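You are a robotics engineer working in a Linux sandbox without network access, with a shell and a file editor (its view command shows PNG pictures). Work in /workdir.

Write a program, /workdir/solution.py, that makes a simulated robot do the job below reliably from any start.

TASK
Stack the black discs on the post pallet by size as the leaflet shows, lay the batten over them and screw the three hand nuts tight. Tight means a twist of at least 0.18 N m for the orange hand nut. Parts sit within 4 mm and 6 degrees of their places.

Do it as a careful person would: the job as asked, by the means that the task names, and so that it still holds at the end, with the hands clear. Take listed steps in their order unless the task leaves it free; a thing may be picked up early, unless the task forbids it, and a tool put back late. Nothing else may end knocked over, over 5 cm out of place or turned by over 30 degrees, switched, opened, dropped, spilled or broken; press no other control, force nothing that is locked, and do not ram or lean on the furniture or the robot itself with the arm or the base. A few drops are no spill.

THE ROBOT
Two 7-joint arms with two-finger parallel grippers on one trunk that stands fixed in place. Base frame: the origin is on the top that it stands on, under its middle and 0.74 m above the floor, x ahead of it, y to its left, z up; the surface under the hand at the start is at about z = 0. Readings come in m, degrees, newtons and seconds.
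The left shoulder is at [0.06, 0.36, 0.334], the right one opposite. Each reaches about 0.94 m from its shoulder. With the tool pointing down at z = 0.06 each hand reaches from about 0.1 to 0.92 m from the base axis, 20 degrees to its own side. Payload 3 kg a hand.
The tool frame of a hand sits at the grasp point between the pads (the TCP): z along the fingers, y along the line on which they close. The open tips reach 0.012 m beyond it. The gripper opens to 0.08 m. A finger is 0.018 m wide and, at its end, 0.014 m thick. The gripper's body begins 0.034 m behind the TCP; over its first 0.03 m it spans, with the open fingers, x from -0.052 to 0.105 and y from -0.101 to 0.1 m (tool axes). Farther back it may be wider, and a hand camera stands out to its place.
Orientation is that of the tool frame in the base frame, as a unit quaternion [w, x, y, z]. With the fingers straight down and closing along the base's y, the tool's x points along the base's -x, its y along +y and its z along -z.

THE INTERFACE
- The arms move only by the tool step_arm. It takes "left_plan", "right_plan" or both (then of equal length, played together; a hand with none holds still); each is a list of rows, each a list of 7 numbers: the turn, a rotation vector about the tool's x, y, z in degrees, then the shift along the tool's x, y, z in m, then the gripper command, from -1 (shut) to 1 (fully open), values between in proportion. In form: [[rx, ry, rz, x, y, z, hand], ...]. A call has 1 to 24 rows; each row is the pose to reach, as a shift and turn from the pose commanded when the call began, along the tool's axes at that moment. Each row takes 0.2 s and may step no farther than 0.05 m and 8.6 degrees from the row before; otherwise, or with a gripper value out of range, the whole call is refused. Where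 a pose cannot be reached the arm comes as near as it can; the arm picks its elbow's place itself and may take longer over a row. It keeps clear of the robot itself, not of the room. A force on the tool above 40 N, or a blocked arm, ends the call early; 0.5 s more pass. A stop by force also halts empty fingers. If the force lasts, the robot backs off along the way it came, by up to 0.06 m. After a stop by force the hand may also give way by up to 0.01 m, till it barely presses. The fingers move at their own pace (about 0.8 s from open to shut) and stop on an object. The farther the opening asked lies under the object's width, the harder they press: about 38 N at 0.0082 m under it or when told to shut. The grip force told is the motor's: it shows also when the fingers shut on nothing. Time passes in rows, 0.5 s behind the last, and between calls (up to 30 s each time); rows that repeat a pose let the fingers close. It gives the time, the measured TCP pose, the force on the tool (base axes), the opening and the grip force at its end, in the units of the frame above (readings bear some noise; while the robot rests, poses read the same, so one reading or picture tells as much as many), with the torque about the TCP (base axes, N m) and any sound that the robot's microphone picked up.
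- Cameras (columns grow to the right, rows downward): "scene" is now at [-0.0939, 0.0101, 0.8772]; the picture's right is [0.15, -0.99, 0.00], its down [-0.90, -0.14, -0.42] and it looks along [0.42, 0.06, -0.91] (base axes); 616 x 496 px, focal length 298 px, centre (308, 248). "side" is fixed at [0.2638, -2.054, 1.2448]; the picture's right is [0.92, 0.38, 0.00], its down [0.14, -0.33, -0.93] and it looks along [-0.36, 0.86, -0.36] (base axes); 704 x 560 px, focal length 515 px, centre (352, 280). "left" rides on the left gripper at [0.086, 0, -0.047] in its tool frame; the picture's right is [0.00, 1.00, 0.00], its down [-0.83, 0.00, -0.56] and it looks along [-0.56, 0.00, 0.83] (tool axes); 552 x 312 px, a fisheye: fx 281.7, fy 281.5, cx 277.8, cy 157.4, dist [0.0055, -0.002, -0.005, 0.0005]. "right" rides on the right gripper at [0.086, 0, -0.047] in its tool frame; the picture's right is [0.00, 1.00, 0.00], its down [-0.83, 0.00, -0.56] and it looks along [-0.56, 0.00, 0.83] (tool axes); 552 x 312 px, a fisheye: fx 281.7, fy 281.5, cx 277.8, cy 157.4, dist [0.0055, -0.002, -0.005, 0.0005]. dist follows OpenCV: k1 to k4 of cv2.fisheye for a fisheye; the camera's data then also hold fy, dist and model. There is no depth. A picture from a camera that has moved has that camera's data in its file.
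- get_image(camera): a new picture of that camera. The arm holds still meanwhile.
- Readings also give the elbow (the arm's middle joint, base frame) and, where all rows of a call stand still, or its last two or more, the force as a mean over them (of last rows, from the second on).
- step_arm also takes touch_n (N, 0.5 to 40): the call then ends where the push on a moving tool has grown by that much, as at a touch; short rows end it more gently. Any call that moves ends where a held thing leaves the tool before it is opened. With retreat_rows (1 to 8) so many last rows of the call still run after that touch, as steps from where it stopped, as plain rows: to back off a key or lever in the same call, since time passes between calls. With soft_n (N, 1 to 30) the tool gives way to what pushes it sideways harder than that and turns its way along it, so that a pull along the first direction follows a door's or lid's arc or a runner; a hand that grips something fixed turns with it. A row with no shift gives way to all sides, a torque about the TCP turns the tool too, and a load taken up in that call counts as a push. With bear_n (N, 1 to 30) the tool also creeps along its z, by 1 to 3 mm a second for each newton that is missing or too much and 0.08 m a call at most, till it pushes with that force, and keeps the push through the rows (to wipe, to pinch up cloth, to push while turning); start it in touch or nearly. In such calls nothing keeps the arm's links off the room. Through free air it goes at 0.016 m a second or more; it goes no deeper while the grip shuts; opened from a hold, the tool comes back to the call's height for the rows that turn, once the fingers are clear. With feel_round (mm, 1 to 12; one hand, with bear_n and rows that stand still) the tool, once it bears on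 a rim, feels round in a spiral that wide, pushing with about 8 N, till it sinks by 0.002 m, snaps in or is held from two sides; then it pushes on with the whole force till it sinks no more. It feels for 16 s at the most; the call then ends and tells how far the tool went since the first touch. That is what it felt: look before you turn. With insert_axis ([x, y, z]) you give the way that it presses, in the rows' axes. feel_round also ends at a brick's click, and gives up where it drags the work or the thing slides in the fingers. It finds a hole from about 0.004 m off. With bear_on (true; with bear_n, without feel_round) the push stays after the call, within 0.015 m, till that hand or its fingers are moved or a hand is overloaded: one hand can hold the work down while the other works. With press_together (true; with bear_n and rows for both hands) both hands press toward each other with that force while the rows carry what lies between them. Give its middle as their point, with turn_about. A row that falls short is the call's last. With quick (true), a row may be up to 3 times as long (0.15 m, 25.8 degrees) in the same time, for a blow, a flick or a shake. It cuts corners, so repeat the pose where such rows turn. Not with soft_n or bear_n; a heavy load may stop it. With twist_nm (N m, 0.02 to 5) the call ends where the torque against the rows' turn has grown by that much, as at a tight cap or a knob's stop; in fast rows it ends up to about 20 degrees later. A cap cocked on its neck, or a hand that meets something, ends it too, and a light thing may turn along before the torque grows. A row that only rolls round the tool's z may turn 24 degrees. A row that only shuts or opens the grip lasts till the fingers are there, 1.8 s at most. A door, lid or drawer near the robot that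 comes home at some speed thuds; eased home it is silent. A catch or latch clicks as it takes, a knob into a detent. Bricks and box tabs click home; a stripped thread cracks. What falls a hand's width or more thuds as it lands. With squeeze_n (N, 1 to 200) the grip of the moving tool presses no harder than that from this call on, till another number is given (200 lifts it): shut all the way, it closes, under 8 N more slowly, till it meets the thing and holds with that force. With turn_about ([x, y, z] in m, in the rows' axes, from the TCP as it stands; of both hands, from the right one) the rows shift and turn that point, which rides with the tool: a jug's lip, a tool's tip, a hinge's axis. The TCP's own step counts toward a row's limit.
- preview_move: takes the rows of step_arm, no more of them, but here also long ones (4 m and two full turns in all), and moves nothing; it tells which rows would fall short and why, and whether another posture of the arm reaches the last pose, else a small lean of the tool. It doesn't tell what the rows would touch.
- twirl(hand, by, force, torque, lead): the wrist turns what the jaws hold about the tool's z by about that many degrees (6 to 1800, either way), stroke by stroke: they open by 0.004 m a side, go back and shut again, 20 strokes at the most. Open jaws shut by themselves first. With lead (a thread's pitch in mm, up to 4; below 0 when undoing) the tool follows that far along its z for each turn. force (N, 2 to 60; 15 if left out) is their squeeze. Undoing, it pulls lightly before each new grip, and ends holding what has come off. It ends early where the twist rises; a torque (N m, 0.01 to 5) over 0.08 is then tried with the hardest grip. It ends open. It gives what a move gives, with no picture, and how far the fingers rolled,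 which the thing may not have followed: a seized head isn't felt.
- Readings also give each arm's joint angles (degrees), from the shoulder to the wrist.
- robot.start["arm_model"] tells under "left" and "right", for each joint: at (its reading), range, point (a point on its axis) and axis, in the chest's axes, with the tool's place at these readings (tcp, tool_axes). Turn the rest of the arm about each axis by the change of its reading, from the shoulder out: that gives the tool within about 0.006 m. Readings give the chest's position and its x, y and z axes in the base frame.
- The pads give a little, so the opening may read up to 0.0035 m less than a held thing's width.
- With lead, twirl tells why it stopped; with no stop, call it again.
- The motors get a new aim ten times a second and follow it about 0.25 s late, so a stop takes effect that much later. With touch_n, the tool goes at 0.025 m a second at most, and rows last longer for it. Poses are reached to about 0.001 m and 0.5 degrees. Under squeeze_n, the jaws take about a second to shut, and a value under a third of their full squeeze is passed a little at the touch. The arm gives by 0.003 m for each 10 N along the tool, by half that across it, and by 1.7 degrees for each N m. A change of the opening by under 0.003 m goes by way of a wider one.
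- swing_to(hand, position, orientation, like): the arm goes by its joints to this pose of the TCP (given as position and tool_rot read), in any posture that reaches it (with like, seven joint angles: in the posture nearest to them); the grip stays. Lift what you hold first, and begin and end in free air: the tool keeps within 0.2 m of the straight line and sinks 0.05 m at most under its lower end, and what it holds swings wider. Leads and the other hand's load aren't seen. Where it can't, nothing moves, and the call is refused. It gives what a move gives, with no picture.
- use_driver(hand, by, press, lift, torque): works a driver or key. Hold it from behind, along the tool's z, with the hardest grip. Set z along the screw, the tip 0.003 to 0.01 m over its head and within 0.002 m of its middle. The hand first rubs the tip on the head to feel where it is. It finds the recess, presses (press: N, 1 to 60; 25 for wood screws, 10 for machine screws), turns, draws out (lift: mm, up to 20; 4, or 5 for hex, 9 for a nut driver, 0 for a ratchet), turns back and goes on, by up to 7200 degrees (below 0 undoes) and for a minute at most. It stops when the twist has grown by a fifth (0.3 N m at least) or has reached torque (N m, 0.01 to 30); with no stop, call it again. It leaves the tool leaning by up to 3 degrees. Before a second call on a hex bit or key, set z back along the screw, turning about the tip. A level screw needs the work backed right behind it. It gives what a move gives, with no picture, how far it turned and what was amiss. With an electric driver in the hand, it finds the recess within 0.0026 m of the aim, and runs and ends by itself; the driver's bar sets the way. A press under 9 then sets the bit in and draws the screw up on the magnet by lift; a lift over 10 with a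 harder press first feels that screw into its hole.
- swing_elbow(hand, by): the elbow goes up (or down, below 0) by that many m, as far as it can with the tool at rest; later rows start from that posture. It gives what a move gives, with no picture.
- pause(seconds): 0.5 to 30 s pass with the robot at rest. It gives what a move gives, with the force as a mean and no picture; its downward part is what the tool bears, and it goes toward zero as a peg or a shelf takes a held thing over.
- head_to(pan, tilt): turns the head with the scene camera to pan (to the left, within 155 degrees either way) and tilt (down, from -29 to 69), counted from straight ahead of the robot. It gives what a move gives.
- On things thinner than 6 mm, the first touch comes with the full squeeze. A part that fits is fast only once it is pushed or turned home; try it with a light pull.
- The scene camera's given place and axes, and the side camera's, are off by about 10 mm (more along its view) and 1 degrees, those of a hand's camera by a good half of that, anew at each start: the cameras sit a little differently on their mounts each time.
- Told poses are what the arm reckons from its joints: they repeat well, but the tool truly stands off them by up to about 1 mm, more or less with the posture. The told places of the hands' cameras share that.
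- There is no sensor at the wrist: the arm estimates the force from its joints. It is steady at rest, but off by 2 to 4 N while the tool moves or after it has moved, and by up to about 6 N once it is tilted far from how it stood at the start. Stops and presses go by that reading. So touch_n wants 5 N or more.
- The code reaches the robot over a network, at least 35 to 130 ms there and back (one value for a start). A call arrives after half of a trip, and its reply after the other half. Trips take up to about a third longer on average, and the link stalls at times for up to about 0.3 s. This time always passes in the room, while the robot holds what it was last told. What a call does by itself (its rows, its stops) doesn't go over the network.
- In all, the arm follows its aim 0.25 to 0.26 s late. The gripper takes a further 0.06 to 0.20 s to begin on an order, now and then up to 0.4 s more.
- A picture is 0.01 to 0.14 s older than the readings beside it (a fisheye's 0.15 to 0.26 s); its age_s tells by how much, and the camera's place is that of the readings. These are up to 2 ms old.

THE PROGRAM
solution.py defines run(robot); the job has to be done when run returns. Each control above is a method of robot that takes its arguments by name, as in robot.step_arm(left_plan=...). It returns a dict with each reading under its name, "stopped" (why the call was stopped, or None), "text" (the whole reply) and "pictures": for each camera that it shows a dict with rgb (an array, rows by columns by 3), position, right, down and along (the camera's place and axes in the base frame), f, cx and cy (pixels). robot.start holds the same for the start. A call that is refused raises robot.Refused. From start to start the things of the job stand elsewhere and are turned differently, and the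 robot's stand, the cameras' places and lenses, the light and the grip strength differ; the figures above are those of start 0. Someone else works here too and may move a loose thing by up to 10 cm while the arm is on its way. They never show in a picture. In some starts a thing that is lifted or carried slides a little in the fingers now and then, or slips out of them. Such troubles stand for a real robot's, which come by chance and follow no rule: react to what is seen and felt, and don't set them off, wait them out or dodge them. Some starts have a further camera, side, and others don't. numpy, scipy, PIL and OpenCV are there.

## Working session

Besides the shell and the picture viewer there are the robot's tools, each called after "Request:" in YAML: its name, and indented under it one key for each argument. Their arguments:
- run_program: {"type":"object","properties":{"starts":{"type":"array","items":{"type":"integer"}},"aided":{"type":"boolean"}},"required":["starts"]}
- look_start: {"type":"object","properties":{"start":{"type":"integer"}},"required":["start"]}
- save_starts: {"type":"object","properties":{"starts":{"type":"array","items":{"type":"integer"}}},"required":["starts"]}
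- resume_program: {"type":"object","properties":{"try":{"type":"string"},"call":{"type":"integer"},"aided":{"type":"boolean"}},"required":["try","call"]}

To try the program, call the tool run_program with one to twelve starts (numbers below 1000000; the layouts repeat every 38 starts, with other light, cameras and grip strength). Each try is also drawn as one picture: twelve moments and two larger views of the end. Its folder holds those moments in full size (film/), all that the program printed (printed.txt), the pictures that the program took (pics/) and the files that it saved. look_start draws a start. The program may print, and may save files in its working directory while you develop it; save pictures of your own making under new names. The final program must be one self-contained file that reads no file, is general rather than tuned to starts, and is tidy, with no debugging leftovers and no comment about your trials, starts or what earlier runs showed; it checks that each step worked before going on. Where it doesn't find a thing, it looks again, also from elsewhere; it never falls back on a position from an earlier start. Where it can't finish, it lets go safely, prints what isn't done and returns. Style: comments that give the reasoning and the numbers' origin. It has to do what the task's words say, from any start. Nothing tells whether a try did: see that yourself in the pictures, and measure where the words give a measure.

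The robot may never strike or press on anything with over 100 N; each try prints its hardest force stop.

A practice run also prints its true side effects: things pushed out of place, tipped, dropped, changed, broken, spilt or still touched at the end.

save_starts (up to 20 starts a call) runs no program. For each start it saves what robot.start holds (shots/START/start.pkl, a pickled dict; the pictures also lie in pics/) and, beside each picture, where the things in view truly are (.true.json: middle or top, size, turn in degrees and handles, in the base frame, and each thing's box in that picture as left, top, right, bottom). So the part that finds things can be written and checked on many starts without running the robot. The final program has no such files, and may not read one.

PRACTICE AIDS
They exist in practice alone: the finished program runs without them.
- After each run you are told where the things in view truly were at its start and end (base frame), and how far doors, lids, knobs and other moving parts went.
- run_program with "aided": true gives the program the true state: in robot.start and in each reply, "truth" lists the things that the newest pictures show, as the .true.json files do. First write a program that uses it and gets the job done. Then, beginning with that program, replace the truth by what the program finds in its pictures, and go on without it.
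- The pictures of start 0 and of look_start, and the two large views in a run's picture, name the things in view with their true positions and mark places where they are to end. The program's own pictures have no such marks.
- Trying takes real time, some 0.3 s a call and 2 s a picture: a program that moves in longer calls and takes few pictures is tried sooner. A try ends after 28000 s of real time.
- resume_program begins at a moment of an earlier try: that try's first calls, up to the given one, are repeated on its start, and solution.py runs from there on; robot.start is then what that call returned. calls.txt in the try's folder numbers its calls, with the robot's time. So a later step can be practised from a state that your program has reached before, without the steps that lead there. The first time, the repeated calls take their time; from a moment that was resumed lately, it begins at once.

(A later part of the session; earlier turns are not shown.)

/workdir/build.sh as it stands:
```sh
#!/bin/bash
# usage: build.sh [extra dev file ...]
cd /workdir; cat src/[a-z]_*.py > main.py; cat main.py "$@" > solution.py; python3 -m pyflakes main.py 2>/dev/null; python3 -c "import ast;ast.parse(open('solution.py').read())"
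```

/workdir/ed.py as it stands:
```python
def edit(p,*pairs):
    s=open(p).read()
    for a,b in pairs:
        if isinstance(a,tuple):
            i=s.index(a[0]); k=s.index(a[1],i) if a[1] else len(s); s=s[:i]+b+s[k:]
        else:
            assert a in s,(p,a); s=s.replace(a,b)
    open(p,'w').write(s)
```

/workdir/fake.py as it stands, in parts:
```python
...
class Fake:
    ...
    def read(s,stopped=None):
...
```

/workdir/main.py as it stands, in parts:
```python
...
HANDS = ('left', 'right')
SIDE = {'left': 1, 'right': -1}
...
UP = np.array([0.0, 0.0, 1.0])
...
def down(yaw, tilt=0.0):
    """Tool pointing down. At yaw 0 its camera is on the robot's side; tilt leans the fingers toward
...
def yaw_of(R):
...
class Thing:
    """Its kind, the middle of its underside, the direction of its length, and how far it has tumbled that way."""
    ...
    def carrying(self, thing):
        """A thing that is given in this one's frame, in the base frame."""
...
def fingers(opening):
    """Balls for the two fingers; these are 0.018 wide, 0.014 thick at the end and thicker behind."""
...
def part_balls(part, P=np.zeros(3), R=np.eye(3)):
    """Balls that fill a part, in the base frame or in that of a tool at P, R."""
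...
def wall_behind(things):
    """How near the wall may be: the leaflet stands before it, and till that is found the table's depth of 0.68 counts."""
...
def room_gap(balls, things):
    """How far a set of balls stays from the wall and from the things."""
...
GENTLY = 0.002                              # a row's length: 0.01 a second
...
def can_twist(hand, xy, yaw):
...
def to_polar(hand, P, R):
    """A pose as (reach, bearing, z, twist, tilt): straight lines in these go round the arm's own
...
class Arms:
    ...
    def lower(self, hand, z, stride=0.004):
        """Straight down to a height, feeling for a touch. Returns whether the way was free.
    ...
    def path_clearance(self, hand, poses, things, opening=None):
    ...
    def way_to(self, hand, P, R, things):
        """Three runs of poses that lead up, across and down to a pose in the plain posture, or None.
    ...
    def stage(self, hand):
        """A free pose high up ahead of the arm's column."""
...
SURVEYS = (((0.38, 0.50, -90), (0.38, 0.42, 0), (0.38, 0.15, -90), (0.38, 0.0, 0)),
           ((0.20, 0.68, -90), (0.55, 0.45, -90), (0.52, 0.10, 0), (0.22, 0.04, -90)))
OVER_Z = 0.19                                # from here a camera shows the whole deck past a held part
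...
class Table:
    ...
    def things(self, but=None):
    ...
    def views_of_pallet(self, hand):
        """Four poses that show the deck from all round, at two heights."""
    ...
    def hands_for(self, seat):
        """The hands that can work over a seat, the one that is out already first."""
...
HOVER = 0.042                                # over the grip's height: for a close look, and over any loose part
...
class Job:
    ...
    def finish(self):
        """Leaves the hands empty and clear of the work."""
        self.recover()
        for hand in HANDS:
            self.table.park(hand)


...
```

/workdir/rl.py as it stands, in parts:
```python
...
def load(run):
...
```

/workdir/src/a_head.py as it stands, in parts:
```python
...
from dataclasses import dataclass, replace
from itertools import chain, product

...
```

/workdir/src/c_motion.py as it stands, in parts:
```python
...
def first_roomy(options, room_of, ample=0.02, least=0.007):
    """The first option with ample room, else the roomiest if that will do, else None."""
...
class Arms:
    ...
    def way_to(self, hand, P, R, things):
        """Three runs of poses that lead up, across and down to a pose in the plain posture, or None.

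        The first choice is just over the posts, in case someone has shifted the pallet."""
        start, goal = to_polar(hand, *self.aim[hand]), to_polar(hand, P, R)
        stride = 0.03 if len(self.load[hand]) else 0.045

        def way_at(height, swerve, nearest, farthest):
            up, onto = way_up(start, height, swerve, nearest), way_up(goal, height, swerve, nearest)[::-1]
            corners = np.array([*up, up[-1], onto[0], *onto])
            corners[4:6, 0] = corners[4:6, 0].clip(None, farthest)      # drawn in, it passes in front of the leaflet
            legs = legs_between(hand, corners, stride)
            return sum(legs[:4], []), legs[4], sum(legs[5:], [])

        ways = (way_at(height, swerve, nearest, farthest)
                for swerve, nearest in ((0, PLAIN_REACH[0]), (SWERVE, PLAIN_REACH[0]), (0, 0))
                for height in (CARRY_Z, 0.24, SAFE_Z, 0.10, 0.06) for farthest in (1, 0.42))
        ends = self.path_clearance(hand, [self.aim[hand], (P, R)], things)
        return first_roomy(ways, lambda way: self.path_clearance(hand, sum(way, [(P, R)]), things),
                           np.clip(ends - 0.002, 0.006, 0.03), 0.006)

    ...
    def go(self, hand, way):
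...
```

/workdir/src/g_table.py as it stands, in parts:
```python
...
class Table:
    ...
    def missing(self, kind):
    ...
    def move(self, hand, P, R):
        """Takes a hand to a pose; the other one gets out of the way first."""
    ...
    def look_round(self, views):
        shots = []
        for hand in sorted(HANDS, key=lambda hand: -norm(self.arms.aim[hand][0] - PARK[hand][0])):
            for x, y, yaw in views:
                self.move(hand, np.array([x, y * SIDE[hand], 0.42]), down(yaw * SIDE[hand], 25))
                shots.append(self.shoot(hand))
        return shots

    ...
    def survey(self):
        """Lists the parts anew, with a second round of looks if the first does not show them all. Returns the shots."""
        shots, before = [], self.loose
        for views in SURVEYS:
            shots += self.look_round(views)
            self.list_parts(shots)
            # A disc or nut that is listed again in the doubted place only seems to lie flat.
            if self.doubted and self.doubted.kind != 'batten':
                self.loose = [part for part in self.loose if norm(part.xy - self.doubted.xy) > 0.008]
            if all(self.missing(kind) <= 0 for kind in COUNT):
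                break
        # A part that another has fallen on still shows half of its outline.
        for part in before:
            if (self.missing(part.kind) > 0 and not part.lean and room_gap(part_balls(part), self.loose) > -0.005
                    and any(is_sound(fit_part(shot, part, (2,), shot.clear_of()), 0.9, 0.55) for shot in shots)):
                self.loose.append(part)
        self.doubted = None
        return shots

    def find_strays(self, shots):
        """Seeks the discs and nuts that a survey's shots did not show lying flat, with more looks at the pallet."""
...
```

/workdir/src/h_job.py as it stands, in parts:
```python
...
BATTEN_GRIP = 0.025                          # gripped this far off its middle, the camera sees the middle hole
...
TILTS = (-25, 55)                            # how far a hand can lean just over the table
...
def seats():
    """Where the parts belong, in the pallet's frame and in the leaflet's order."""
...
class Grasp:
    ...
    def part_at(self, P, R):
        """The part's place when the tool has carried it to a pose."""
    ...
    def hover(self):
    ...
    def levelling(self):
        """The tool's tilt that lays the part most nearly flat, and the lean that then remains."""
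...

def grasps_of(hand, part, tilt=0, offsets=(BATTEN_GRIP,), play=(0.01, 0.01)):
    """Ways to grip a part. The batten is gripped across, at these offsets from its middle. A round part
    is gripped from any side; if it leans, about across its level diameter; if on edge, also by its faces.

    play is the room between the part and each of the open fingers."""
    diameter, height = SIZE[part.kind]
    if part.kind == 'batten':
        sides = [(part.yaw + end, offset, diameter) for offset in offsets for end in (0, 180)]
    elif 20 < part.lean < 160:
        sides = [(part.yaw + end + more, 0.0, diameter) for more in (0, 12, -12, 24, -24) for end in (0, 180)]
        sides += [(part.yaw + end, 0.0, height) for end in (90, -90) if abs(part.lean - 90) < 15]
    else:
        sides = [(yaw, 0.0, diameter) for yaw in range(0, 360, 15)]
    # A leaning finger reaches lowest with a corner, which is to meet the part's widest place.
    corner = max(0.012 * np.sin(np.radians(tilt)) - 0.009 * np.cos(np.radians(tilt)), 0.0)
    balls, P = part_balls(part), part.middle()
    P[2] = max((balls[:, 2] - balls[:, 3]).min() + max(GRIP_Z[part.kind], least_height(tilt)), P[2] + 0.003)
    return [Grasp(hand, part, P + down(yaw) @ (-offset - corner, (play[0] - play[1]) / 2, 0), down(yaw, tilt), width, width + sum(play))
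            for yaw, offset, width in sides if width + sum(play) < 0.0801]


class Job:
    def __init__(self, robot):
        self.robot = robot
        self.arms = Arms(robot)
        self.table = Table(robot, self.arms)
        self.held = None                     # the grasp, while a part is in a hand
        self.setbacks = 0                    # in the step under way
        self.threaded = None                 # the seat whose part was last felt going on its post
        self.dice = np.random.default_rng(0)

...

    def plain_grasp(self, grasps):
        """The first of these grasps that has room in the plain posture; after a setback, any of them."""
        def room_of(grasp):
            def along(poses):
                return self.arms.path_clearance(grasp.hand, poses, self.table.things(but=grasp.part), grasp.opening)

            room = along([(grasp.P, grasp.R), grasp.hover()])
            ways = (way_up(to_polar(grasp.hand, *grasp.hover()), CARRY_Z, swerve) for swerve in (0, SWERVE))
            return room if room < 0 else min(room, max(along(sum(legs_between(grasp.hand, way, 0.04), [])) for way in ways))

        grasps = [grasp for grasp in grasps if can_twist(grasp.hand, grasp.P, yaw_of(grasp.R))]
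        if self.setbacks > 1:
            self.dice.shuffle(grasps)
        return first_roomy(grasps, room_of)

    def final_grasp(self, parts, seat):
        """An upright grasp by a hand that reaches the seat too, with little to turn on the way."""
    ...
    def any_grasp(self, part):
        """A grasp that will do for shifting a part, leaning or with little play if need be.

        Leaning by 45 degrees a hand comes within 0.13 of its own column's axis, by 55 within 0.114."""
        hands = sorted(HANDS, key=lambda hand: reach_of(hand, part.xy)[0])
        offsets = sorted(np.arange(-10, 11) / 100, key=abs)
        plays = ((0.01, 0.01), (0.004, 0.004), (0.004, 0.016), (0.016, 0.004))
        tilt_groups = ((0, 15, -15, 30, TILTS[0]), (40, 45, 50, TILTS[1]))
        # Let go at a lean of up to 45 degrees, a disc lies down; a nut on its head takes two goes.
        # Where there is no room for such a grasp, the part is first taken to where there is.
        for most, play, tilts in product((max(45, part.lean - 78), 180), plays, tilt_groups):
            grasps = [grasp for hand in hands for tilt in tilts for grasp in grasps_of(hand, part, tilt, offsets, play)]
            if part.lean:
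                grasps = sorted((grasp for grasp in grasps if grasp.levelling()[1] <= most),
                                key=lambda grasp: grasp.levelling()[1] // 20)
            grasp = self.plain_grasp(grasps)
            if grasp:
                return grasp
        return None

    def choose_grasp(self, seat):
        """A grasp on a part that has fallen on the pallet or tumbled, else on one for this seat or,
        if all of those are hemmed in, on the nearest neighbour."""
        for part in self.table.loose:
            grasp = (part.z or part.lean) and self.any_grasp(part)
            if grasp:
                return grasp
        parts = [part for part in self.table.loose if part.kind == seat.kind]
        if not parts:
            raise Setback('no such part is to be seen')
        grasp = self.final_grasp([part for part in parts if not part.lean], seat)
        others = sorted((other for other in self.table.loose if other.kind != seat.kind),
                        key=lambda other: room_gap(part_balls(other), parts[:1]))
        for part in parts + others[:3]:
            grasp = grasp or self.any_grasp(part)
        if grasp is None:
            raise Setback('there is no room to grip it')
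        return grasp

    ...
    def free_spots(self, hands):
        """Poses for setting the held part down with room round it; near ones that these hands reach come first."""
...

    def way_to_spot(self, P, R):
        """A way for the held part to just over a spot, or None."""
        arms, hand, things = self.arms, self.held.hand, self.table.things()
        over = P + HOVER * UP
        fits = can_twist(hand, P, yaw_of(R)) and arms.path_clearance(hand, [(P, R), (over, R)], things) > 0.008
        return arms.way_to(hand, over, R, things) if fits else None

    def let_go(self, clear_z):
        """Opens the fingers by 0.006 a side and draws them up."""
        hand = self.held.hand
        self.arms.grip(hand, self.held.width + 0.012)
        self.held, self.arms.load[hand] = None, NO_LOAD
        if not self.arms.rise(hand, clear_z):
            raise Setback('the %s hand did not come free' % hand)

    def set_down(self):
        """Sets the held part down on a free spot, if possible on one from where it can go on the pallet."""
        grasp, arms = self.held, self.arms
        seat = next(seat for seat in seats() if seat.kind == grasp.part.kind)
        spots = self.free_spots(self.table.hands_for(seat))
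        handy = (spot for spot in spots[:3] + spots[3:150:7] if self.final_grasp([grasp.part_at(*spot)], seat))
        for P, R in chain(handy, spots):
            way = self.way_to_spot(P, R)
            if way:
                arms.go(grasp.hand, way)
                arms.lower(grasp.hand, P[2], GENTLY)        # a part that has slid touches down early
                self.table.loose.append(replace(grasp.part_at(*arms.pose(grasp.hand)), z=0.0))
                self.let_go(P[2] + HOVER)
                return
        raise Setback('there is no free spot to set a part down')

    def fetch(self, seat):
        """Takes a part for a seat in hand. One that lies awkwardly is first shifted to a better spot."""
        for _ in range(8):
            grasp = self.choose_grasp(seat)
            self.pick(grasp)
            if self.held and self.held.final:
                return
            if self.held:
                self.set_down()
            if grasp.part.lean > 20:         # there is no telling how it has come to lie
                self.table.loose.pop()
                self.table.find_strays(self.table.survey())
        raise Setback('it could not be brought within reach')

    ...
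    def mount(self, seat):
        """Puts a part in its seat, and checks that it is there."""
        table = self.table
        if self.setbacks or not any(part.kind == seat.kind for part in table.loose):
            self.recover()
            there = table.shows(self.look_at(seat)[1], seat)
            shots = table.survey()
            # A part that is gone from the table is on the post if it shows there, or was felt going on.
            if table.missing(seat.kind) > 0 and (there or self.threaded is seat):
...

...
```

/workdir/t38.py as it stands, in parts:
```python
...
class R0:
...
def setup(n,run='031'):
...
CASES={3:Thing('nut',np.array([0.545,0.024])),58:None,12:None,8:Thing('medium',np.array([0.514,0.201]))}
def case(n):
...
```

```bash
cd /workdir && grep -n "^\[.*\] 60[0-9] \|^\[.*\] 610 " runs/031_start12/log.txt | cut -c1-200; cat > t39.py <<'E'
from t38 import *
j,T=setup(12); a=j.arms
for h in HANDS:
  a.aim[h]=a.stage(h); a.jaws[h]=0.042
  for pose in T.views_of_pallet(h):
    w=a.way_to(h,*pose,T.things()); w2=None
    print(h,to_polar(h,*pose).round(2),w is not None,end=' '); a.aim[h]=a.stage(h); print(a.way_to(h,*pose,T.things()) is not None,end=' '); a.aim[h]=pose; print(a.way_to(h,*a.stage(h),T.things()) is not None)
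E
python3 t39.py
```

```text
695:[1.1] 600 1025.9 pause r {'seconds': 0.5} [-0.3892 -0.8095  0.4199] F [0.5, -0.6, 0.3] w 0.0519 [-128   14   -8   88    2   79   -1]  
696:[2.4] 601 get_image l
697:[3.0] 602 1029.0 swing_to l {} [0.3799 0.0002 0.42  ] F [-0.9, 0.4, -1.9] w 0.0522 [ 36  -3   5 107  16  94  40]  
698:[1.3] 603 1030.1 pause r {'seconds': 0.5} [-0.3893 -0.8095  0.4199] F [0.6, -0.7, 0.4] w 0.0519 [-128   14   -8   88    2   79   -1]  
699:[2.5] 604 get_image l
701:[3.6] 605 1033.9 step_arm l {'left_plan': 3} [0.3393 0.0464 0.4198] F [0.2, -1.1, -2.2] w 0.0522 [ 39 -14   1 119  16  94  38]  
702:[3.4] 606 1036.7 swing_to l {} [0.4397 0.42   0.4199] F [-0.1, -0.9, -2.3] w 0.0522 [  1 -21   0 126 -17  93 -43]  
703:[4.3] 607 1039.9 swing_to l {} [0.2002 0.6802 0.4202] F [-0.2, -1.2, 0.3] w 0.0522 [ -61  -53   -1  157  -15   55 -145]  
704:[1.4] 608 1041.0 pause r {'seconds': 0.5} [-0.3892 -0.8095  0.4199] F [-1.0, -1.0, 0.9] w 0.0519 [-128   14   -8   88    2   79   -1]  
705:[3.2] 609 get_image l
706:[3.8] 610 1043.9 swing_to l {} [0.2602 0.7063 0.2999] F [-0.4, -1.1, -1.3] w 0.0522 [-61 -24   1 148   1  56 -90]  
left [   0.32  -36.52    0.17 -184.38    0.  ] True True True
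left [   0.34  -28.22    0.23 -152.68    0.  ] True True True
left [   0.32  -27.97    0.17 -102.93    0.  ] True True True
left [  0.32 -52.48   0.23 101.58   0.  ] True True True
right [   0.64   68.78    0.17 -184.7     0.  ] True True True
right [   0.63   61.46    0.23 -112.02    0.  ] True True True
right [ 0.56 68.82  0.17  5.34  0.  ] True True True
right [ 0.57 75.7   0.23 72.21  0.  ] True True True
```

```bash
cd /workdir && cat > t40.py <<'E'
from t38 import *
W=pickle.load(open('world.pkl','rb'))
j=Job(R0(0)); a=j.arms
for n in range(38):
    T=[Thing(*t) for t in W[n]]
    r=[[a.path_clearance(h,[(np.array([x,y*SIDE[h],0.42]),down(yaw*SIDE[h],25))],T) for h in HANDS] for x,y,yaw in sum(SURVEYS,())]
    print(n,'wall %.3f'%wall_behind(T),np.min(r,1).round(3))
E
python3 t40.py
```

```text
0 wall 0.777 [0.094 0.126 0.128 0.153 0.076 0.121 0.104 0.11 ]
1 wall 0.775 [0.094 0.126 0.128 0.153 0.076 0.12  0.103 0.11 ]
2 wall 0.772 [0.094 0.126 0.128 0.153 0.076 0.116 0.099 0.11 ]
3 wall 0.761 [0.094 0.126 0.128 0.153 0.076 0.106 0.089 0.11 ]
4 wall 0.756 [0.094 0.126 0.128 0.153 0.076 0.101 0.084 0.11 ]
5 wall 0.770 [0.094 0.126 0.128 0.153 0.076 0.115 0.098 0.11 ]
6 wall 0.761 [0.094 0.126 0.128 0.153 0.076 0.106 0.089 0.11 ]
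7 wall 0.767 [0.094 0.126 0.128 0.153 0.076 0.112 0.095 0.11 ]
8 wall 0.770 [0.094 0.126 0.128 0.153 0.076 0.115 0.098 0.11 ]
9 wall 0.766 [0.094 0.126 0.128 0.153 0.076 0.111 0.094 0.11 ]
10 wall 0.751 [0.094 0.126 0.128 0.153 0.076 0.096 0.079 0.11 ]
11 wall 0.760 [0.094 0.126 0.128 0.153 0.076 0.105 0.088 0.11 ]
12 wall 0.655 [ 0.094  0.123  0.128  0.123  0.076  0.    -0.017  0.11 ]
13 wall 0.759 [0.094 0.126 0.128 0.153 0.076 0.104 0.087 0.11 ]
14 wall 0.763 [0.094 0.126 0.128 0.153 0.076 0.108 0.091 0.11 ]
15 wall 0.772 [0.094 0.126 0.128 0.153 0.076 0.117 0.1   0.11 ]
16 wall 0.736 [0.094 0.126 0.128 0.153 0.076 0.081 0.064 0.11 ]
17 wall 0.709 [0.094 0.126 0.128 0.153 0.076 0.054 0.037 0.11 ]
18 wall 0.767 [0.094 0.126 0.128 0.153 0.076 0.112 0.095 0.11 ]
19 wall 0.775 [0.094 0.126 0.128 0.153 0.076 0.12  0.103 0.11 ]
20 wall 0.753 [0.094 0.126 0.128 0.153 0.076 0.098 0.081 0.11 ]
21 wall 0.772 [0.094 0.126 0.128 0.153 0.076 0.116 0.099 0.11 ]
22 wall 0.775 [0.094 0.126 0.128 0.153 0.076 0.12  0.103 0.11 ]
23 wall 0.769 [0.094 0.126 0.128 0.153 0.076 0.114 0.097 0.11 ]
24 wall 0.715 [0.094 0.126 0.128 0.153 0.076 0.06  0.043 0.11 ]
25 wall 0.765 [0.094 0.126 0.128 0.153 0.076 0.11  0.093 0.11 ]
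26 wall 0.656 [ 0.094  0.123  0.128  0.123  0.076  0.001 -0.016  0.11 ]
27 wall 0.767 [0.094 0.126 0.128 0.153 0.076 0.111 0.094 0.11 ]
28 wall 0.775 [0.094 0.126 0.128 0.153 0.076 0.12  0.103 0.11 ]
29 wall 0.759 [0.094 0.126 0.128 0.153 0.076 0.104 0.087 0.11 ]
30 wall 0.749 [0.094 0.126 0.128 0.153 0.076 0.094 0.077 0.11 ]
31 wall 0.751 [0.094 0.126 0.128 0.153 0.076 0.096 0.079 0.11 ]
32 wall 0.742 [0.094 0.126 0.128 0.153 0.076 0.086 0.069 0.11 ]
33 wall 0.718 [0.094 0.126 0.128 0.153 0.076 0.063 0.046 0.11 ]
34 wall 0.728 [0.094 0.126 0.128 0.153 0.076 0.073 0.056 0.11 ]
35 wall 0.776 [0.094 0.126 0.128 0.153 0.076 0.121 0.104 0.11 ]
36 wall 0.755 [0.094 0.126 0.128 0.153 0.076 0.1   0.083 0.11 ]
37 wall 0.722 [0.094 0.126 0.128 0.153 0.076 0.067 0.05  0.11 ]
```

```bash
cd /workdir && ls runs | tr '\n' ' ' | cut -c1-3000; cat > t41.py <<'E'
import pickle,glob,numpy as np
for run in sorted(glob.glob('runs/02[6-9]_*')+glob.glob('runs/031_*')):
    try: M=pickle.load(open(run+'/meta.pkl','rb'))
    except Exception: continue
    first={};ev=[]
    for m in M:
        for u in m['truth'] or []:
            c=np.array(u.get('centre',u.get('top',[0,0,0])))
            n=u['name']
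            if 'leaflet' in n or 'pallet' in n:
                if n in first and np.linalg.norm(first[n]-c)>0.008: ev.append((m['n'],n[:12],(c-first[n]).round(3).tolist()))
                first[n]=c
    out=open(run+'/out.txt').read()
    print(run[5:],ev,out.count('no longer'),out.count('slipped')+out.count('did not get through'))
E
python3 t41.py
```

```text
003_start0 004_start12 004_start13 005_start0 006_start26 006_start9 007_start0 007_start1 007_start10 007_start11 007_start12 007_start2 007_start3 007_start4 007_start5 007_start6 007_start7 007_start8 008_start13 008_start14 008_start15 008_start16 008_start17 008_start18 008_start19 008_start20 008_start21 008_start22 008_start23 008_start24 009_start25 009_start27 009_start28 009_start29 009_start30 009_start31 009_start32 009_start33 009_start34 009_start35 009_start36 009_start37 010_start0 011_start0 012_start0 013_start0 014_start0 015_start0 016_start0 017_start0 018_start0 019_start0 020_start0 021_start0 022_start0 023_start1 023_start2 023_start3 024_start0 025_start0 026_start0 026_start12 026_start21 026_start26 026_start5 026_start9 027_start0 027_start12 027_start21 027_start26 027_start5 027_start9 028_start16 029_start12 029_start38 029_start47 029_start5 029_start54 029_start58 029_start64 029_start67 029_start71 029_start74 030_start1 030_start10 030_start14 030_start20 030_start30 030_start4 031_start11 031_start12 031_start13 031_start17 031_start2 031_start3 031_start58 031_start6 031_start7 031_start8 
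026_start0 [] 0 0
026_start12 [] 1 6
026_start21 [] 0 0
026_start26 [] 0 0
026_start5 [] 0 0
026_start9 [] 0 0
027_start0 [] 0 0
027_start12 [] 0 7
027_start21 [] 0 1
027_start26 [] 0 0
027_start5 [] 0 12
027_start9 [] 0 0
029_start12 [] 1 16
029_start38 [] 1 0
029_start47 [] 0 0
029_start5 [] 1 11
029_start54 [] 0 2
029_start58 [] 7 0
029_start64 [] 0 2
029_start67 [] 0 0
029_start71 [] 0 0
029_start74 [] 0 2
031_start11 [] 3 2
031_start12 [] 0 1
031_start13 [] 6 1
031_start17 [] 2 0
031_start2 [] 0 3
031_start3 [] 1 0
031_start58 [] 0 0
031_start6 [] 0 0
031_start7 [] 1 0
031_start8 [] 1 3
```

```bash
cd /workdir && grep -n "no longer" -B7 -A1 runs/031_start13/out.txt | grep -v locate | cut -c1-190 | head -70
```

```text
22-145 231   seen medium d[-2.3 -0.8] sw-0.6 like1.00 view1.00 w 0.049 F 20.6
24-149 241   slide 0.0 medium d[-0.5  0. ] sw-1.4 like0.91 view0.75
26-156 252   shows medium disc 1 True 
27-156 252 pick right medium [ 0.4639 -0.4831] [  0.42 -16.94   0.02  28.06   0.  ] final 
28-160 257   seen medium d[0. 0.] sw0.0 like0.00 view1.00 w 0.07 F 0.1
29:160 257 PRINT medium disc 2: it is no longer where it was
--
36-209 330 PRINT medium disc 2: DROP [('medium', [0.033, -0.037, 0.049], 19)]
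38-212 332   shows medium disc 2 False 
39-241 379 missing [0, 0, 0, 0, 0] [('medium', array([ 0.392 , -0.2202]))]
40-241 379 strays [0, 0, 0, 0, 0] []
41-241 379 pick left medium [ 0.392  -0.2202] [  0.67 -60.22   0.05  75.22 -25.  ] shift 
42-251 407   seen medium d[ 0.6 -0.5] sw-2.7 like0.56 view0.69 w 0.0703 F 0.0
43:251 407 PRINT medium disc 2: it is no longer where it was
--
96-544 890 PRINT small disc 4: DROP [('small ', [0.111, -0.1, 0.02], 90)]
98-547 892   shows small disc 4 False 
99-575 936 missing [0, 0, 0, 0, 0] []
100-575 936 strays [0, 0, 0, 0, 0] []
101-575 936 pick left small [ 0.34   -0.3078] [  0.72 -67.25   0.02  67.25   0.  ] final 
102-580 943   seen small d[12.4  5.9] sw2.7 like0.29 view1.00 w 0.0598 F 0.0
103:580 943 PRINT small disc 4: it is no longer where it was
105-585 948   shows small disc 4 False 
106-614 992 missing [0, 0, 0, 0, 0] []
107-643 1041 missing [0, 0, 0, 0, 0] []
108-643 1041 strays [0, 0, 0, 0, 0] []
109-643 1041 pick left small [ 0.3312 -0.3106] [  0.72 -67.98   0.02  67.98   0.  ] final 
110-648 1050   seen medium d[-3.7 -4.8] sw-1.7 like0.12 view1.00 w 0.0598 F 0.1
111:648 1050 PRINT small disc 4: it is no longer where it was
113-658 1073   shows small disc 4 False 
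114-686 1117 missing [0, 0, 0, 0, 0] []
115-686 1117 strays [0, 0, 0, 0, 0] []
116-686 1117 pick left small [ 0.3396 -0.3081] [  0.72 -67.29   0.02  67.29   0.  ] final 
117-691 1125   seen small d[11.1  4.8] sw1.0 like0.36 view1.00 w 0.0598 F 0.1
118:691 1125 PRINT small disc 4: it is no longer where it was
120-696 1129   shows small disc 4 False 
121-725 1177 missing [0, 0, 0, 0, 0] []
122-754 1226 missing [0, 0, 0, 0, 0] []
123-754 1226 strays [0, 0, 0, 0, 0] []
124-754 1226 pick left small [ 0.3292 -0.3099] [  0.72 -68.11   0.02  68.11   0.  ] final 
125-759 1235   seen small d[4.6 1.9] sw-3.9 like0.22 view1.00 w 0.0598 F 0.1
126:759 1235 PRINT small disc 4: it is no longer where it was
```

```bash
cd /workdir && cp -r src src_bak2 && python3 - <<'E'
from ed import edit
edit('src/g_table.py',
("self.move(hand, np.array([x, y * SIDE[hand], 0.42]), down(yaw * SIDE[hand], 25))",
 "x = min(x, wall_behind(self.things()) - 0.19)       # the leaning wrist stands out by 0.15\n                self.move(hand, np.array([x, y * SIDE[hand], 0.42]), down(yaw * SIDE[hand], 25))"),
("norm(part.xy - self.doubted.xy) > 0.008]","norm(part.xy - self.doubted.xy) > 0.02]"),
)
edit('src/h_job.py',
(("def grasps_of(","    diameter, height"),'''def grasps_of(hand, part, tilt=0, offsets=None, play=(0.01, 0.01), step=15):
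    """Ways to grip a part, at these offsets from its middle along the pads. The batten is gripped across.
    A round part is gripped from any side; if it leans, about across its level diameter; if on edge, also by its faces.

    play is the room between the part and each of the open fingers."""
'''),
(("    if part.kind == 'batten':\n        sides","    # A leaning finger"),'''    if part.kind == 'batten':
        sides = [(part.yaw + end, diameter) for end in (0, 180)]
    elif 20 < part.lean < 160:
        sides = [(part.yaw + end + more, diameter) for more in (0, 12, -12, 24, -24) for end in (0, 180)]
        sides += [(part.yaw + end, height) for end in (90, -90) if abs(part.lean - 90) < 15]
    else:
        sides = [(yaw, diameter) for yaw in np.arange(0, 360, step)]
'''),
("            for yaw, offset, width in sides if width + sum(play) < 0.0801]",
 "            for offset in offsets or (BATTEN_GRIP * (part.kind == 'batten'),) for yaw, width in sides if width + sum(play) < 0.0801]"),
("    def plain_grasp(self, grasps):","    def plain_grasp(self, grasps, least=0.007):"),
("        return first_roomy(grasps, room_of)","        return first_roomy(grasps, room_of, least=least)"),
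(("        offsets = sorted(np.arange(-10, 11)","    def choose_grasp"),'''        along = sorted(np.arange(-10, 11) / 100, key=abs) if part.kind == 'batten' else None
        # Each search is (tilts, offsets, play, step of the yaw, least room). The last is for a part that has fallen
        # among the stacks or by the leaflet; the pads, 0.018 wide, still cover its middle.
        searches = [(tilts, along, play, 15, 0.007) for play in ((0.01, 0.01), (0.004, 0.004), (0.004, 0.016), (0.016, 0.004))
                    for tilts in ((0, 15, -15, 30, TILTS[0]), (40, 45, 50, TILTS[1]))]
        searches.append((range(TILTS[0], TILTS[1], 10), along or (0, 0.007, -0.007), (0.004, 0.004), 7.5, 0.002))
        # Let go at a lean of up to 45 degrees, a disc lies down; a nut on its head takes two goes.
        # Where there is no room for such a grasp, the part is first taken to where there is.
        leans = (max(45, part.lean - 78), 180) if part.lean > 20 else (180,)
        for most, (tilts, *how, least) in product(leans, searches):
            grasps = [grasp for hand in hands for tilt in tilts for grasp in grasps_of(hand, part, tilt, *how)]
            if part.lean:
                grasps = sorted((grasp for grasp in grasps if grasp.levelling()[1] <= most),
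                                key=lambda grasp: grasp.levelling()[1] // 20)
            grasp = self.plain_grasp(grasps, least)
            if grasp:
                return grasp
        return None

'''),
("if all of those are hemmed in, on the nearest neighbour.","if all of those are hemmed in, on a neighbour that lies where a finger would go."),
(("        others = sorted((other for other","            grasp = grasp or"),'''        neighbours = [other for other in self.table.loose if other.kind != seat.kind and room_gap(part_balls(other), parts) < 0.03]
        for part in parts + neighbours:
'''),
(("            # A part that is gone from the table is on","        self.threaded = None\n        self.fetch"),'''            if self.threaded is not seat:
                table.find_strays(shots)
                middle = table.pallet.carrying(seat).middle()
                table.loose = [part for part in table.loose if norm(part.middle() - middle) > 0.012]
            # A part that lies nowhere else is on the post if it shows there, or was felt going on.
            if table.missing(seat.kind) > 0 and (there or self.threaded is seat):
                table.mounted.append(seat)
                return
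'''),
)
edit('src/c_motion.py',
("np.clip(ends - 0.002, 0.006, 0.03), 0.006)","np.clip(ends - 0.002, least, 0.03), least)"),
("        return first_roomy(ways, lambda way","        least = np.clip(ends - 0.001, 0.001, 0.006)\n        return first_roomy(ways, lambda way"),
)
E
./build.sh; cat > t39.py <<'E'
from t38 import *
for n in CASES:
    j,T,p=case(n); a=j.arms; t0=time.time()
    g=j.any_grasp(p)
    print(n,'%.0fs'%(time.time()-t0),g and (g.hand,to_polar(g.hand,g.P,g.R),yaw_of(g.R),g.opening,g.P[:2]-p.xy))
    if g:
        h=g.hand; a.aim[h]=a.stage(h); a.jaws[h]=g.opening
        print('  in',a.way_to(h,*g.hover(),T.things()) is not None)
        T.loose.remove(p); j.held=g; a.load[h]=part_balls(p,g.P,g.R); a.aim[h]=g.hover(); a.jaws[h]=0; a.reading=dict(a.reading); a.reading[h+'_opening']=g.width
        sp=j.free_spots(HANDS); print('  out',[j.way_to_spot(*s) is not None for s in sp[:40:5]])
E
python3 t39.py
```

```text
3 9s ('right', array([ 0.6119, 38.5498,  0.018 , 16.0498, -5.    ]), np.float64(22.500000000000004), 0.039, array([-0.0065, -0.0027]))
  in True
  out [False, False, True, True, True, True, False, False]
58 9s ('left', array([   0.4915,  -49.2925,    0.052 , -130.7075,   15.    ]), np.float64(180.0), 0.048, array([-0.007,  0.   ]))
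  in True
  out [False, False, True, True, True, False, False, False]
12 0s ('right', array([  0.5773,  50.3518,   0.018 , -99.6482,  30.    ]), np.float64(150.0), 0.06, array([0., 0.]))
  in True
  out [False, False, False, False, False, False, False, False]
8 10s None
```

```bash
cd /workdir && cat > t39.py <<'E'
from t38 import *
for n in (12,3,58):
    j,T,p=case(n); a=j.arms; t0=time.time()
    g=j.any_grasp(p)
    h=g.hand
    T.loose.remove(p); j.held=g; a.load[h]=part_balls(p,g.P,g.R); a.aim[h]=g.hover(); a.jaws[h]=0; a.reading=dict(a.reading); a.reading[h+'_opening']=g.width
    sp=j.free_spots(HANDS); print(len(sp))
    for s in sp[:100:8]:
        t0=time.time(); w=j.way_to_spot(*s); print(s[0],to_polar(h,*s).round(1),w is not None,'%.3f'%a.path_clearance(h,[s,(s[0]+HOVER*UP,s[1])],T.things()),'%.1fs'%(time.time()-t0))
E
python3 t39.py
```

```text
570
[0.4    0.1007 0.018 ] [  0.6  53.6   0.  -97.3  30. ] False -0.007 0.0s
[0.4    0.1207 0.018 ] [ 0.6 54.7  0.   0.  30. ] False -0.024 0.0s
[0.4    0.2807 0.018 ] [  0.7  62.    0.  -97.3  30. ] False -0.007 0.0s
[0.46   0.4207 0.018 ] [  0.9  62.9   0.  -97.3  30. ] False -1.000 0.0s
[0.44   0.4407 0.018 ] [  0.9  64.6   0.  -97.3  30. ] False -1.000 0.0s
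[0.52   0.4407 0.018 ] [  0.9  60.1   0.  -97.3  30. ] False -1.000 0.0s
[0.48   0.4607 0.018 ] [  0.9  62.9   0.  -97.3  30. ] False -1.000 0.0s
[0.4    0.4807 0.018 ] [  0.9  68.    0.  -97.3  30. ] False -1.000 0.0s
[0.6    0.4407 0.018 ] [  1.   56.    0.  -97.3  30. ] False -1.000 0.0s
[0.4    0.5007 0.018 ] [  0.9  68.4   0.  -97.3  30. ] False -1.000 0.0s
[0.48   0.5007 0.018 ] [  1.   64.    0.  -97.3  30. ] False -1.000 0.0s
[0.52   0.5007 0.018 ] [  1.   61.9   0.  -97.3  30. ] False -1.000 0.0s
[0.4    0.3807 0.018 ] [ 0.8 65.3  0.   0.  30. ] False -1.000 0.0s
118
[0.5    0.0258 0.018 ] [ 0.6 41.2  0.  16.1 -5. ] False -0.002 0.0s
[0.5    0.1658 0.018 ] [ 0.7 50.1  0.  16.1 -5. ] False 0.000 0.0s
[0.52   0.0858 0.018 ] [ 0.6 44.1  0.  16.1 -5. ] True 0.013 0.0s
[0.52   0.1258 0.018 ] [ 0.7 46.6  0.  16.1 -5. ] True 0.010 0.0s
[0.52   0.1458 0.018 ] [ 0.7 47.7  0.  16.1 -5. ] False 0.008 0.0s
[0.48   0.1258 0.018 ] [ 0.6 49.2  0.  16.1 -5. ] False -0.016 0.0s
[0.18   0.0458 0.018 ] [ 0.4 73.5  0.  16.1 -5. ] True 0.029 0.0s
[0.16   0.0258 0.018 ] [ 0.4 75.5  0.  16.1 -5. ] True 0.017 0.0s
[0.16   0.0858 0.018 ] [ 0.5 77.4  0.  16.1 -5. ] True 0.010 0.0s
[0.18   0.1058 0.018 ] [ 0.5 75.6  0.  16.1 -5. ] True 0.024 0.1s
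[0.14   0.1058 0.018 ] [ 0.5 80.3  0.  16.1 -5. ] False -0.007 0.0s
[0.22   0.1658 0.018 ] [ 0.5 73.1  0.  16.1 -5. ] True 0.024 0.1s
[0.1    0.0458 0.018 ] [ 0.4 84.4  0.  16.1 -5. ] False -0.015 0.0s
257
[ 0.28   -0.0785  0.018 ] [   0.5  -63.4    0.  -129.7   15. ] False -1.000 0.0s
[ 0.4    -0.2185  0.018 ] [   0.7  -59.6    0.  -129.7   15. ] True 0.014 0.0s
[ 0.42   -0.2385  0.018 ] [   0.7  -59.     0.  -129.7   15. ] True 0.020 0.0s
[0.44   0.2215 0.018 ] [   0.4  -20.     0.  -129.7   15. ] False -1.000 0.0s
[0.44   0.2415 0.018 ] [   0.4  -17.3    0.  -129.7   15. ] False -1.000 0.0s
[ 0.3    -0.0585  0.018 ] [   0.5  -60.2    0.  -129.7   15. ] False -1.000 0.0s
[ 0.28   -0.1185  0.018 ] [   0.5  -65.3    0.  -129.7   15. ] True 0.033 0.0s
[ 0.4    -0.1785  0.018 ] [   0.6  -57.7    0.  -129.7   15. ] False -0.013 0.0s
[ 0.44   -0.1785  0.018 ] [   0.7  -54.8    0.  -129.7   15. ] False -0.023 0.0s
[ 0.48   -0.1785  0.018 ] [   0.7  -52.     0.  -129.7   15. ] False 0.000 0.0s
[0.18   0.0215 0.018 ] [   0.4  -70.5    0.  -129.7   15. ] False -1.000 0.0s
[ 0.3    -0.1585  0.018 ] [   0.6  -65.2    0.  -129.7   15. ] True 0.032 0.0s
[ 0.54   -0.1985  0.018 ] [   0.7  -49.3    0.  -129.7   15. ] True 0.016 0.0s
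```

```bash
cd /workdir && python3 - <<'E'
from ed import edit
edit('src/h_job.py',
(("    def way_to_spot(","    def let_go"),'''    def way_to_spot(self):
        """A way for the held part to just over a free spot, if possible one from where it can go on the pallet."""
        arms, grasp, things = self.arms, self.held, self.table.things()
        seat = next(seat for seat in seats() if seat.kind == grasp.part.kind)
        places, ways = [], []
        for P, R in self.free_spots(self.table.hands_for(seat)):
            over = P + HOVER * UP
            if (len(ways) < 30 and all(norm(P - place) > 0.03 for place in places) and can_twist(grasp.hand, P, yaw_of(R))
                    and arms.path_clearance(grasp.hand, [(P, R), (over, R)], things) > 0.008):
                way = arms.way_to(grasp.hand, over, R, things)
                if way and self.final_grasp([grasp.part_at(P, R)], seat):
                    return way
                places.append(P)
                ways += [way] if way else []
        return ways[0] if ways else None

'''),
(("    def set_down(","    def fetch"),'''    def set_down(self):
        arms, grasp = self.arms, self.held
        arms.go(grasp.hand, self.way_to_spot())
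        arms.lower(grasp.hand, grasp.P[2] - grasp.part.z, GENTLY)       # a part that has slid touches down early
        self.table.loose.append(replace(grasp.part_at(*arms.pose(grasp.hand)), z=0.0))
        self.let_go(grasp.P[2] - grasp.part.z + HOVER)

'''))
edit('src/a_head.py',("from itertools import chain, product","from itertools import product"))
E
./build.sh; cat > t39.py <<'E'
from t38 import *
for n in (12,3,58):
    j,T,p=case(n); a=j.arms; t0=time.time()
    g=j.any_grasp(p)
    h=g.hand
    T.loose.remove(p); j.held=g; a.load[h]=part_balls(p,g.P,g.R); a.aim[h]=g.hover(); a.jaws[h]=0; a.reading=dict(a.reading); a.reading[h+'_opening']=g.width
    t0=time.time(); w=j.way_to_spot(); print(n,w and (sum(w,[])[-1][0],to_polar(h,*sum(w,[])[-1])),'%.1fs'%(time.time()-t0))
E
python3 t39.py
```

```text
12 (array([0.14  , 0.0807, 0.06  ]), array([ 0.4479, 79.7122,  0.06  ,  0.    , 30.    ])) 2.1s
3 (array([0.52  , 0.0458, 0.06  ]), array([ 0.6134, 41.4212,  0.06  , 16.1454, -5.    ])) 0.4s
58 (array([ 0.28  , -0.0985,  0.06  ]), array([   0.5085,  -64.3669,    0.06  , -129.698 ,   15.    ])) 0.1s
```

```bash
cd /workdir && python3 - <<'E'
import glob
# parts are joined with two blank lines between them
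for f in sorted(glob.glob('src/[a-z]_*.py')):
    s=open(f).read().strip('\n')+'\n'
    open(f,'w').write(s if 'a_head' in f else '\n\n'+s)
E
./build.sh
(T=7 timeout 560 python3 fake.py 1 2 $(seq 0 2 37) > f_a.txt 2>&1 &  T=7 timeout 560 python3 fake.py 1 2 $(seq 1 2 37) > f_b.txt 2>&1; wait); cat f_a.txt f_b.txt | cut -c1-330
```

```text
0 sim 1089 calls 506 pics 101 cpu 19 on 16 [2200 2200 2200] room 0.004 tips row t=386[0.519 0.11  0.018] lL40 DROP mL0 mR15 MOVE-p DROP sL15 nR30 | medium disc 2: it slipped from fingers / small disc 3: right hand did not get through (lost) / Done.
2 sim 954 calls 444 pics 77 cpu 16 on 16 [2200 2200 2200] room 0.008 robot row t=605[0.196 0.305 0.018] lL30 mL0 mL0 nR-25 | Done.
4 sim 960 calls 447 pics 87 cpu 15 on 16 [2200 2200 2200] room 0.009 links row t=467[ 0.382 -0.053  0.018] lL15 DROP sL30 nL30 | small disc 1: it slipped from fingers / Done.
6 sim 987 calls 453 pics 86 cpu 16 on 16 [2200 2200 2200] room 0.014 tips row t=350[0.421 0.095 0.093] DROP lL30 mL0 nL30 | large disc 2: left hand did not get through (lost) / Done.
8 sim 923 calls 420 pics 86 cpu 14 on 16 [2200 2200 2200] room 0.010 tips row t=612[0.297 0.245 0.016] MOVE-s MOVE-p lL30 mL15 | small disc 2: it is no longer where it was / Done.
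10 sim 1003 calls 463 pics 87 cpu 17 on 16 [2200 2200 2200] room 0.012 links row t=543[ 0.259 -0.252  0.014] lR0 DROP mR40 nR30 nL-25 | medium disc 3: right hand did not get through (lost) / Done.
12 sim 1329 calls 624 pics 93 cpu 31 on 16 [2200 2200 2200] room 0.009 links swing t=894[0.461 0.372 0.302] lL0 lL15 mL15 mL0 DROP mR0 sL15 bR15 nL55 nR-15 nR-25 | medium disc 4: right hand did not get through (lost) / Done.
14 sim 860 calls 397 pics 75 cpu 10 on 16 [2200 2200 2200] room 0.012 links row t=453[0.24  0.063 0.014] lL40 nL30 | Done.
16 sim 960 calls 448 pics 77 cpu 13 on 16 [2200 2200 2200] room 0.010 links row t=579[0.42  0.362 0.018] lL40 mL15 nR-15 nL55 | Done.
18 sim 1039 calls 477 pics 97 cpu 12 on 16 [2200 2200 2200] room 0.003 tips row t=263[0.337 0.255 0.02 ] DROP DROP lL45 nL15 | large disc 2: it slipped from fingers / large disc 2: it slipped from fingers / Done.
20 sim 1082 calls 499 pics 99 cpu 15 on 16 [2200 2200 2200] room 0.011 tips row t=586[ 0.445 -0.167  0.016] lL40 DROP mL50 mR15 DROP sL0 | medium disc 3: it is no longer where it was / small disc 2: it slipped from fingers / Done.
22 sim 1021 calls 476 pics 89 cpu 13 on 16 [2200 2200 2200] room 0.006 tips row t=706[ 0.28  -0.1    0.018] DROP lL30 mL-25 sL0 nL30 nL-25 | large disc 1: it slipped from fingers / Done.
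24 sim 1105 calls 503 pics 87 cpu 19 on 16 [2200 2200 2200] room 0.007 robot row t=352[0.298 0.346 0.059] lL30 DROP sL15 nL45 | small disc 5: it is no longer where it was / Done.
26 sim 1354 calls 636 pics 103 cpu 22 on 16 [2200 2200 2200] room 0.002 tips row t=628[ 0.4   -0.28   0.016] DROP lL40 mL15 mR0 mR55 sR15 sR0 DROP sR0 sL30 nR30 | large disc 2: it slipped from fingers / small disc 3: it slipped from fingers / Done.
28 sim 953 calls 440 pics 88 cpu 15 on 16 [2200 2200 2200] room 0.007 links row t=451[0.49  0.079 0.016] lL15 DROP sL0 nL30 nL15 | small disc 2: it slipped from fingers / Done.
30 sim 1070 calls 497 pics 97 cpu 19 on 16 [2200 2200 2200] room 0.011 links row t=752[0.24  0.061 0.018] DROP lL30 DROP sR15 nL-25 nL45 | large disc 2: left hand did not get through (lost) / medium disc 3: right hand did not get through (lost) / Done.
32 sim 864 calls 399 pics 121 cpu 53 on 12 [] room 0.011 links row t=309[ 0.4   -0.332  0.018] lR-15 mL-25 sR0 DROP DROP | small disc 5: right hand did not get through (lost) / batten: right hand did not get through (lost) / batten: there is no room to grip it / batten: there is no room to grip it / batten: there is no room to g
34 sim 965 calls 443 pics 86 cpu 18 on 16 [2200 2200 2200] room 0.008 links row t=630[0.247 0.374 0.021] DROP sL0 bR0 nR30 | large disc 3: left hand did not get through (lost) / Done.
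36 sim 878 calls 407 pics 76 cpu 14 on 16 [2200 2200 2200] room 0.009 robot row t=550[0.146 0.441 0.024] lL15 sL15 nL55 | Done.
1 sim 1062 calls 489 pics 87 cpu 20 on 16 [2200 2200 2200] room 0.008 links row t=744[ 0.22  -0.047  0.018] lR-25 mL15 DROP bL0 nR30 | small disc 4: right hand did not get through (lost) / Done.
3 sim 1087 calls 505 pics 100 cpu 20 on 16 [2200 2200 2200] room 0.005 tips row t=742[ 0.349 -0.075  0.029] lL30 mL15 sR0 DROP nL0 DROP nL15 | nut on small post: it is no longer where it was / nut on small post: left hand did not get through (lost) / Done.
5 sim 975 calls 452 pics 77 cpu 15 on 16 [2200 2200 2200] room 0.007 robot row t=146[0.173 0.246 0.24 ] MOVE-m lL-25 mR0 sR15 nL15 | Done.
7 sim 963 calls 443 pics 94 cpu 12 on 16 [2200 2200 2200] room 0.014 tips row t=829[0.399 0.042 0.133] lL0 DROP DROP | medium disc 3: left hand did not get through (lost) / small disc 1: left hand did not get through (lost) / Done.
9 sim 1090 calls 499 pics 97 cpu 22 on 16 [2200 2200 2200] room 0.008 links row t=347[ 0.48  -0.182  0.018] lL50 MOVE-n mL15 mL-25 DROP nR-15 | nut on medium post: it is no longer where it was / nut on medium post: left hand did not get through (lost) / Done.
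11 sim 937 calls 429 pics 85 cpu 13 on 16 [2200 2200 2200] room 0.007 tips row t=205[0.392 0.197 0.02 ] DROP lR-15 | large disc 1: it slipped from fingers / Done.
13 sim 870 calls 402 pics 75 cpu 14 on 16 [2200 2200 2200] room 0.006 tips row t=421[ 0.477 -0.383  0.016] mR15 nR30 | Done.
15 sim 873 calls 406 pics 76 cpu 11 on 16 [2200 2200 2200] room 0.010 robot row t=276[ 0.071 -0.086  0.017] lL30 nL15 nL15 | Done.
17 sim 920 calls 427 pics 76 cpu 13 on 16 [2200 2200 2200] room 0.009 links row t=169[0.36  0.555 0.02 ] lL40 sL0 nL30 | Done.
19 sim 1001 calls 461 pics 87 cpu 14 on 16 [2200 2200 2200] room 0.004 tips row t=508[ 0.505 -0.068  0.024] lL30 DROP sL55 nL30 | small disc 5: it slipped from fingers / Done.
21 sim 1003 calls 467 pics 88 cpu 17 on 16 [2200 2200 2200] room 0.002 tips row t=524[0.305 0.146 0.016] lL40 DROP bL15 nL15 nL15 | small disc 4: it slipped from fingers / Done.
23 sim 908 calls 416 pics 75 cpu 14 on 16 [2200 2200 2200] room 0.013 robot row t=512[0.175 0.044 0.014] lL30 bL0 | Done.
25 sim 953 calls 442 pics 87 cpu 14 on 16 [2200 2200 2200] room 0.008 tips row t=511[0.222 0.017 0.06 ] mL15 DROP bL30 nL40 nL15 | small disc 5: it slipped from fingers / Done.
27 sim 884 calls 410 pics 76 cpu 16 on 16 [2200 2200 2200] room 0.004 tips row t=567[0.4   0.3   0.018] lL15 mL-15 nL30 | Done.
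29 sim 930 calls 430 pics 77 cpu 19 on 16 [2200 2200 2200] room 0.004 tips row t=475[0.263 0.243 0.016] lL40 sL0 bR15 nL40 | Done.
31 sim 944 calls 434 pics 88 cpu 14 on 16 [2200 2200 2200] room 0.007 tips row t=197[0.45  0.417 0.02 ] DROP lL30 mL-25 MOVE-p nL30 | large disc 1: it slipped from fingers / Done.
33 sim 997 calls 464 pics 78 cpu 26 on 16 [2200 2200 2200] room 0.010 tips row t=355[ 0.152 -0.266  0.018] lL30 mL15 mR45 sR30 sL30 | Done.
35 sim 914 calls 422 pics 76 cpu 20 on 16 [2200 2200 2200] room 0.008 robot row t=606[0.171 0.252 0.016] lL30 mL0 bL0 | Done.
37 sim 930 calls 435 pics 78 cpu 19 on 16 [2200 2200 2200] room 0.005 tips row t=489[0.244 0.249 0.014] lL30 mL15 sL0 nL40 nL0 | Done.
```

```bash
cd /workdir && cat > t42.py <<'E'
from fake import *
import fake
F=fake.F=Fake(32,1,2); fake.TRIES=2; run(F)
print(F.pal,F.leaf,F.parts)
E
python3 t42.py 2>&1 | tail -8
```

```text
put on small disc 5: the right hand did not get through (lost)
put on the batten: the right hand did not get through (lost)
put on the batten: there is no room to grip it
Not done: put on the batten, and the 9 steps after it.
Thing(kind='pallet', xy=array([ 0.405, -0.108]), yaw=np.float64(-84.61495182660742), z=0.0, lean=0.0) Thing(kind='leaflet', xy=array([ 0.645, -0.105]), yaw=np.float64(-90.0), z=0.0, lean=0.0) [Thing(kind='nut', xy=array([0.159, 0.065]), yaw=np.float64(-5.979611292836494), z=0.0, lean=0.0), Thing(kind='nut', xy=array([ 0.245, -0.261]), yaw=np.float64(-10.112944353315154), z=0.0, lean=0.0), Thing(kind='nut', xy=array([ 0.213, -0.201]), yaw=np.float64(28.70580496168605), z=0.0, lean=0.0), Thing(kind='batten', xy=array([ 0.502, -0.103]), yaw=np.float64(93.75146143646043), z=0.0, lean=0.0)]
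```

```bash
cd /workdir && python3 - <<'E'
from ed import edit
edit('src/h_job.py',
('''        """Leaves the hands empty and clear of the work."""
''','''        """Leaves the hands empty and clear of the work."""
        if self.held and self.setbacks > 2:  # with no way to a free spot, the part is set on what lies below
            self.arms.lower(self.held.hand, self.held.P[2] - self.held.part.z, GENTLY)
            self.let_go(OVER_Z)
'''))
E
./build.sh dev_log.py dev_run.py; awk '{ if (length($0)>125) print FILENAME": "FNR": "length($0) }' main.py | wc -l; awk '{ if (length($0)>132) print FNR": "$0 }' main.py
```

```text
13
1400:     return [Grasp(hand, part, P + down(yaw) @ (-offset - corner, (play[0] - play[1]) / 2, 0), down(yaw, tilt), width, width + sum(play))
```

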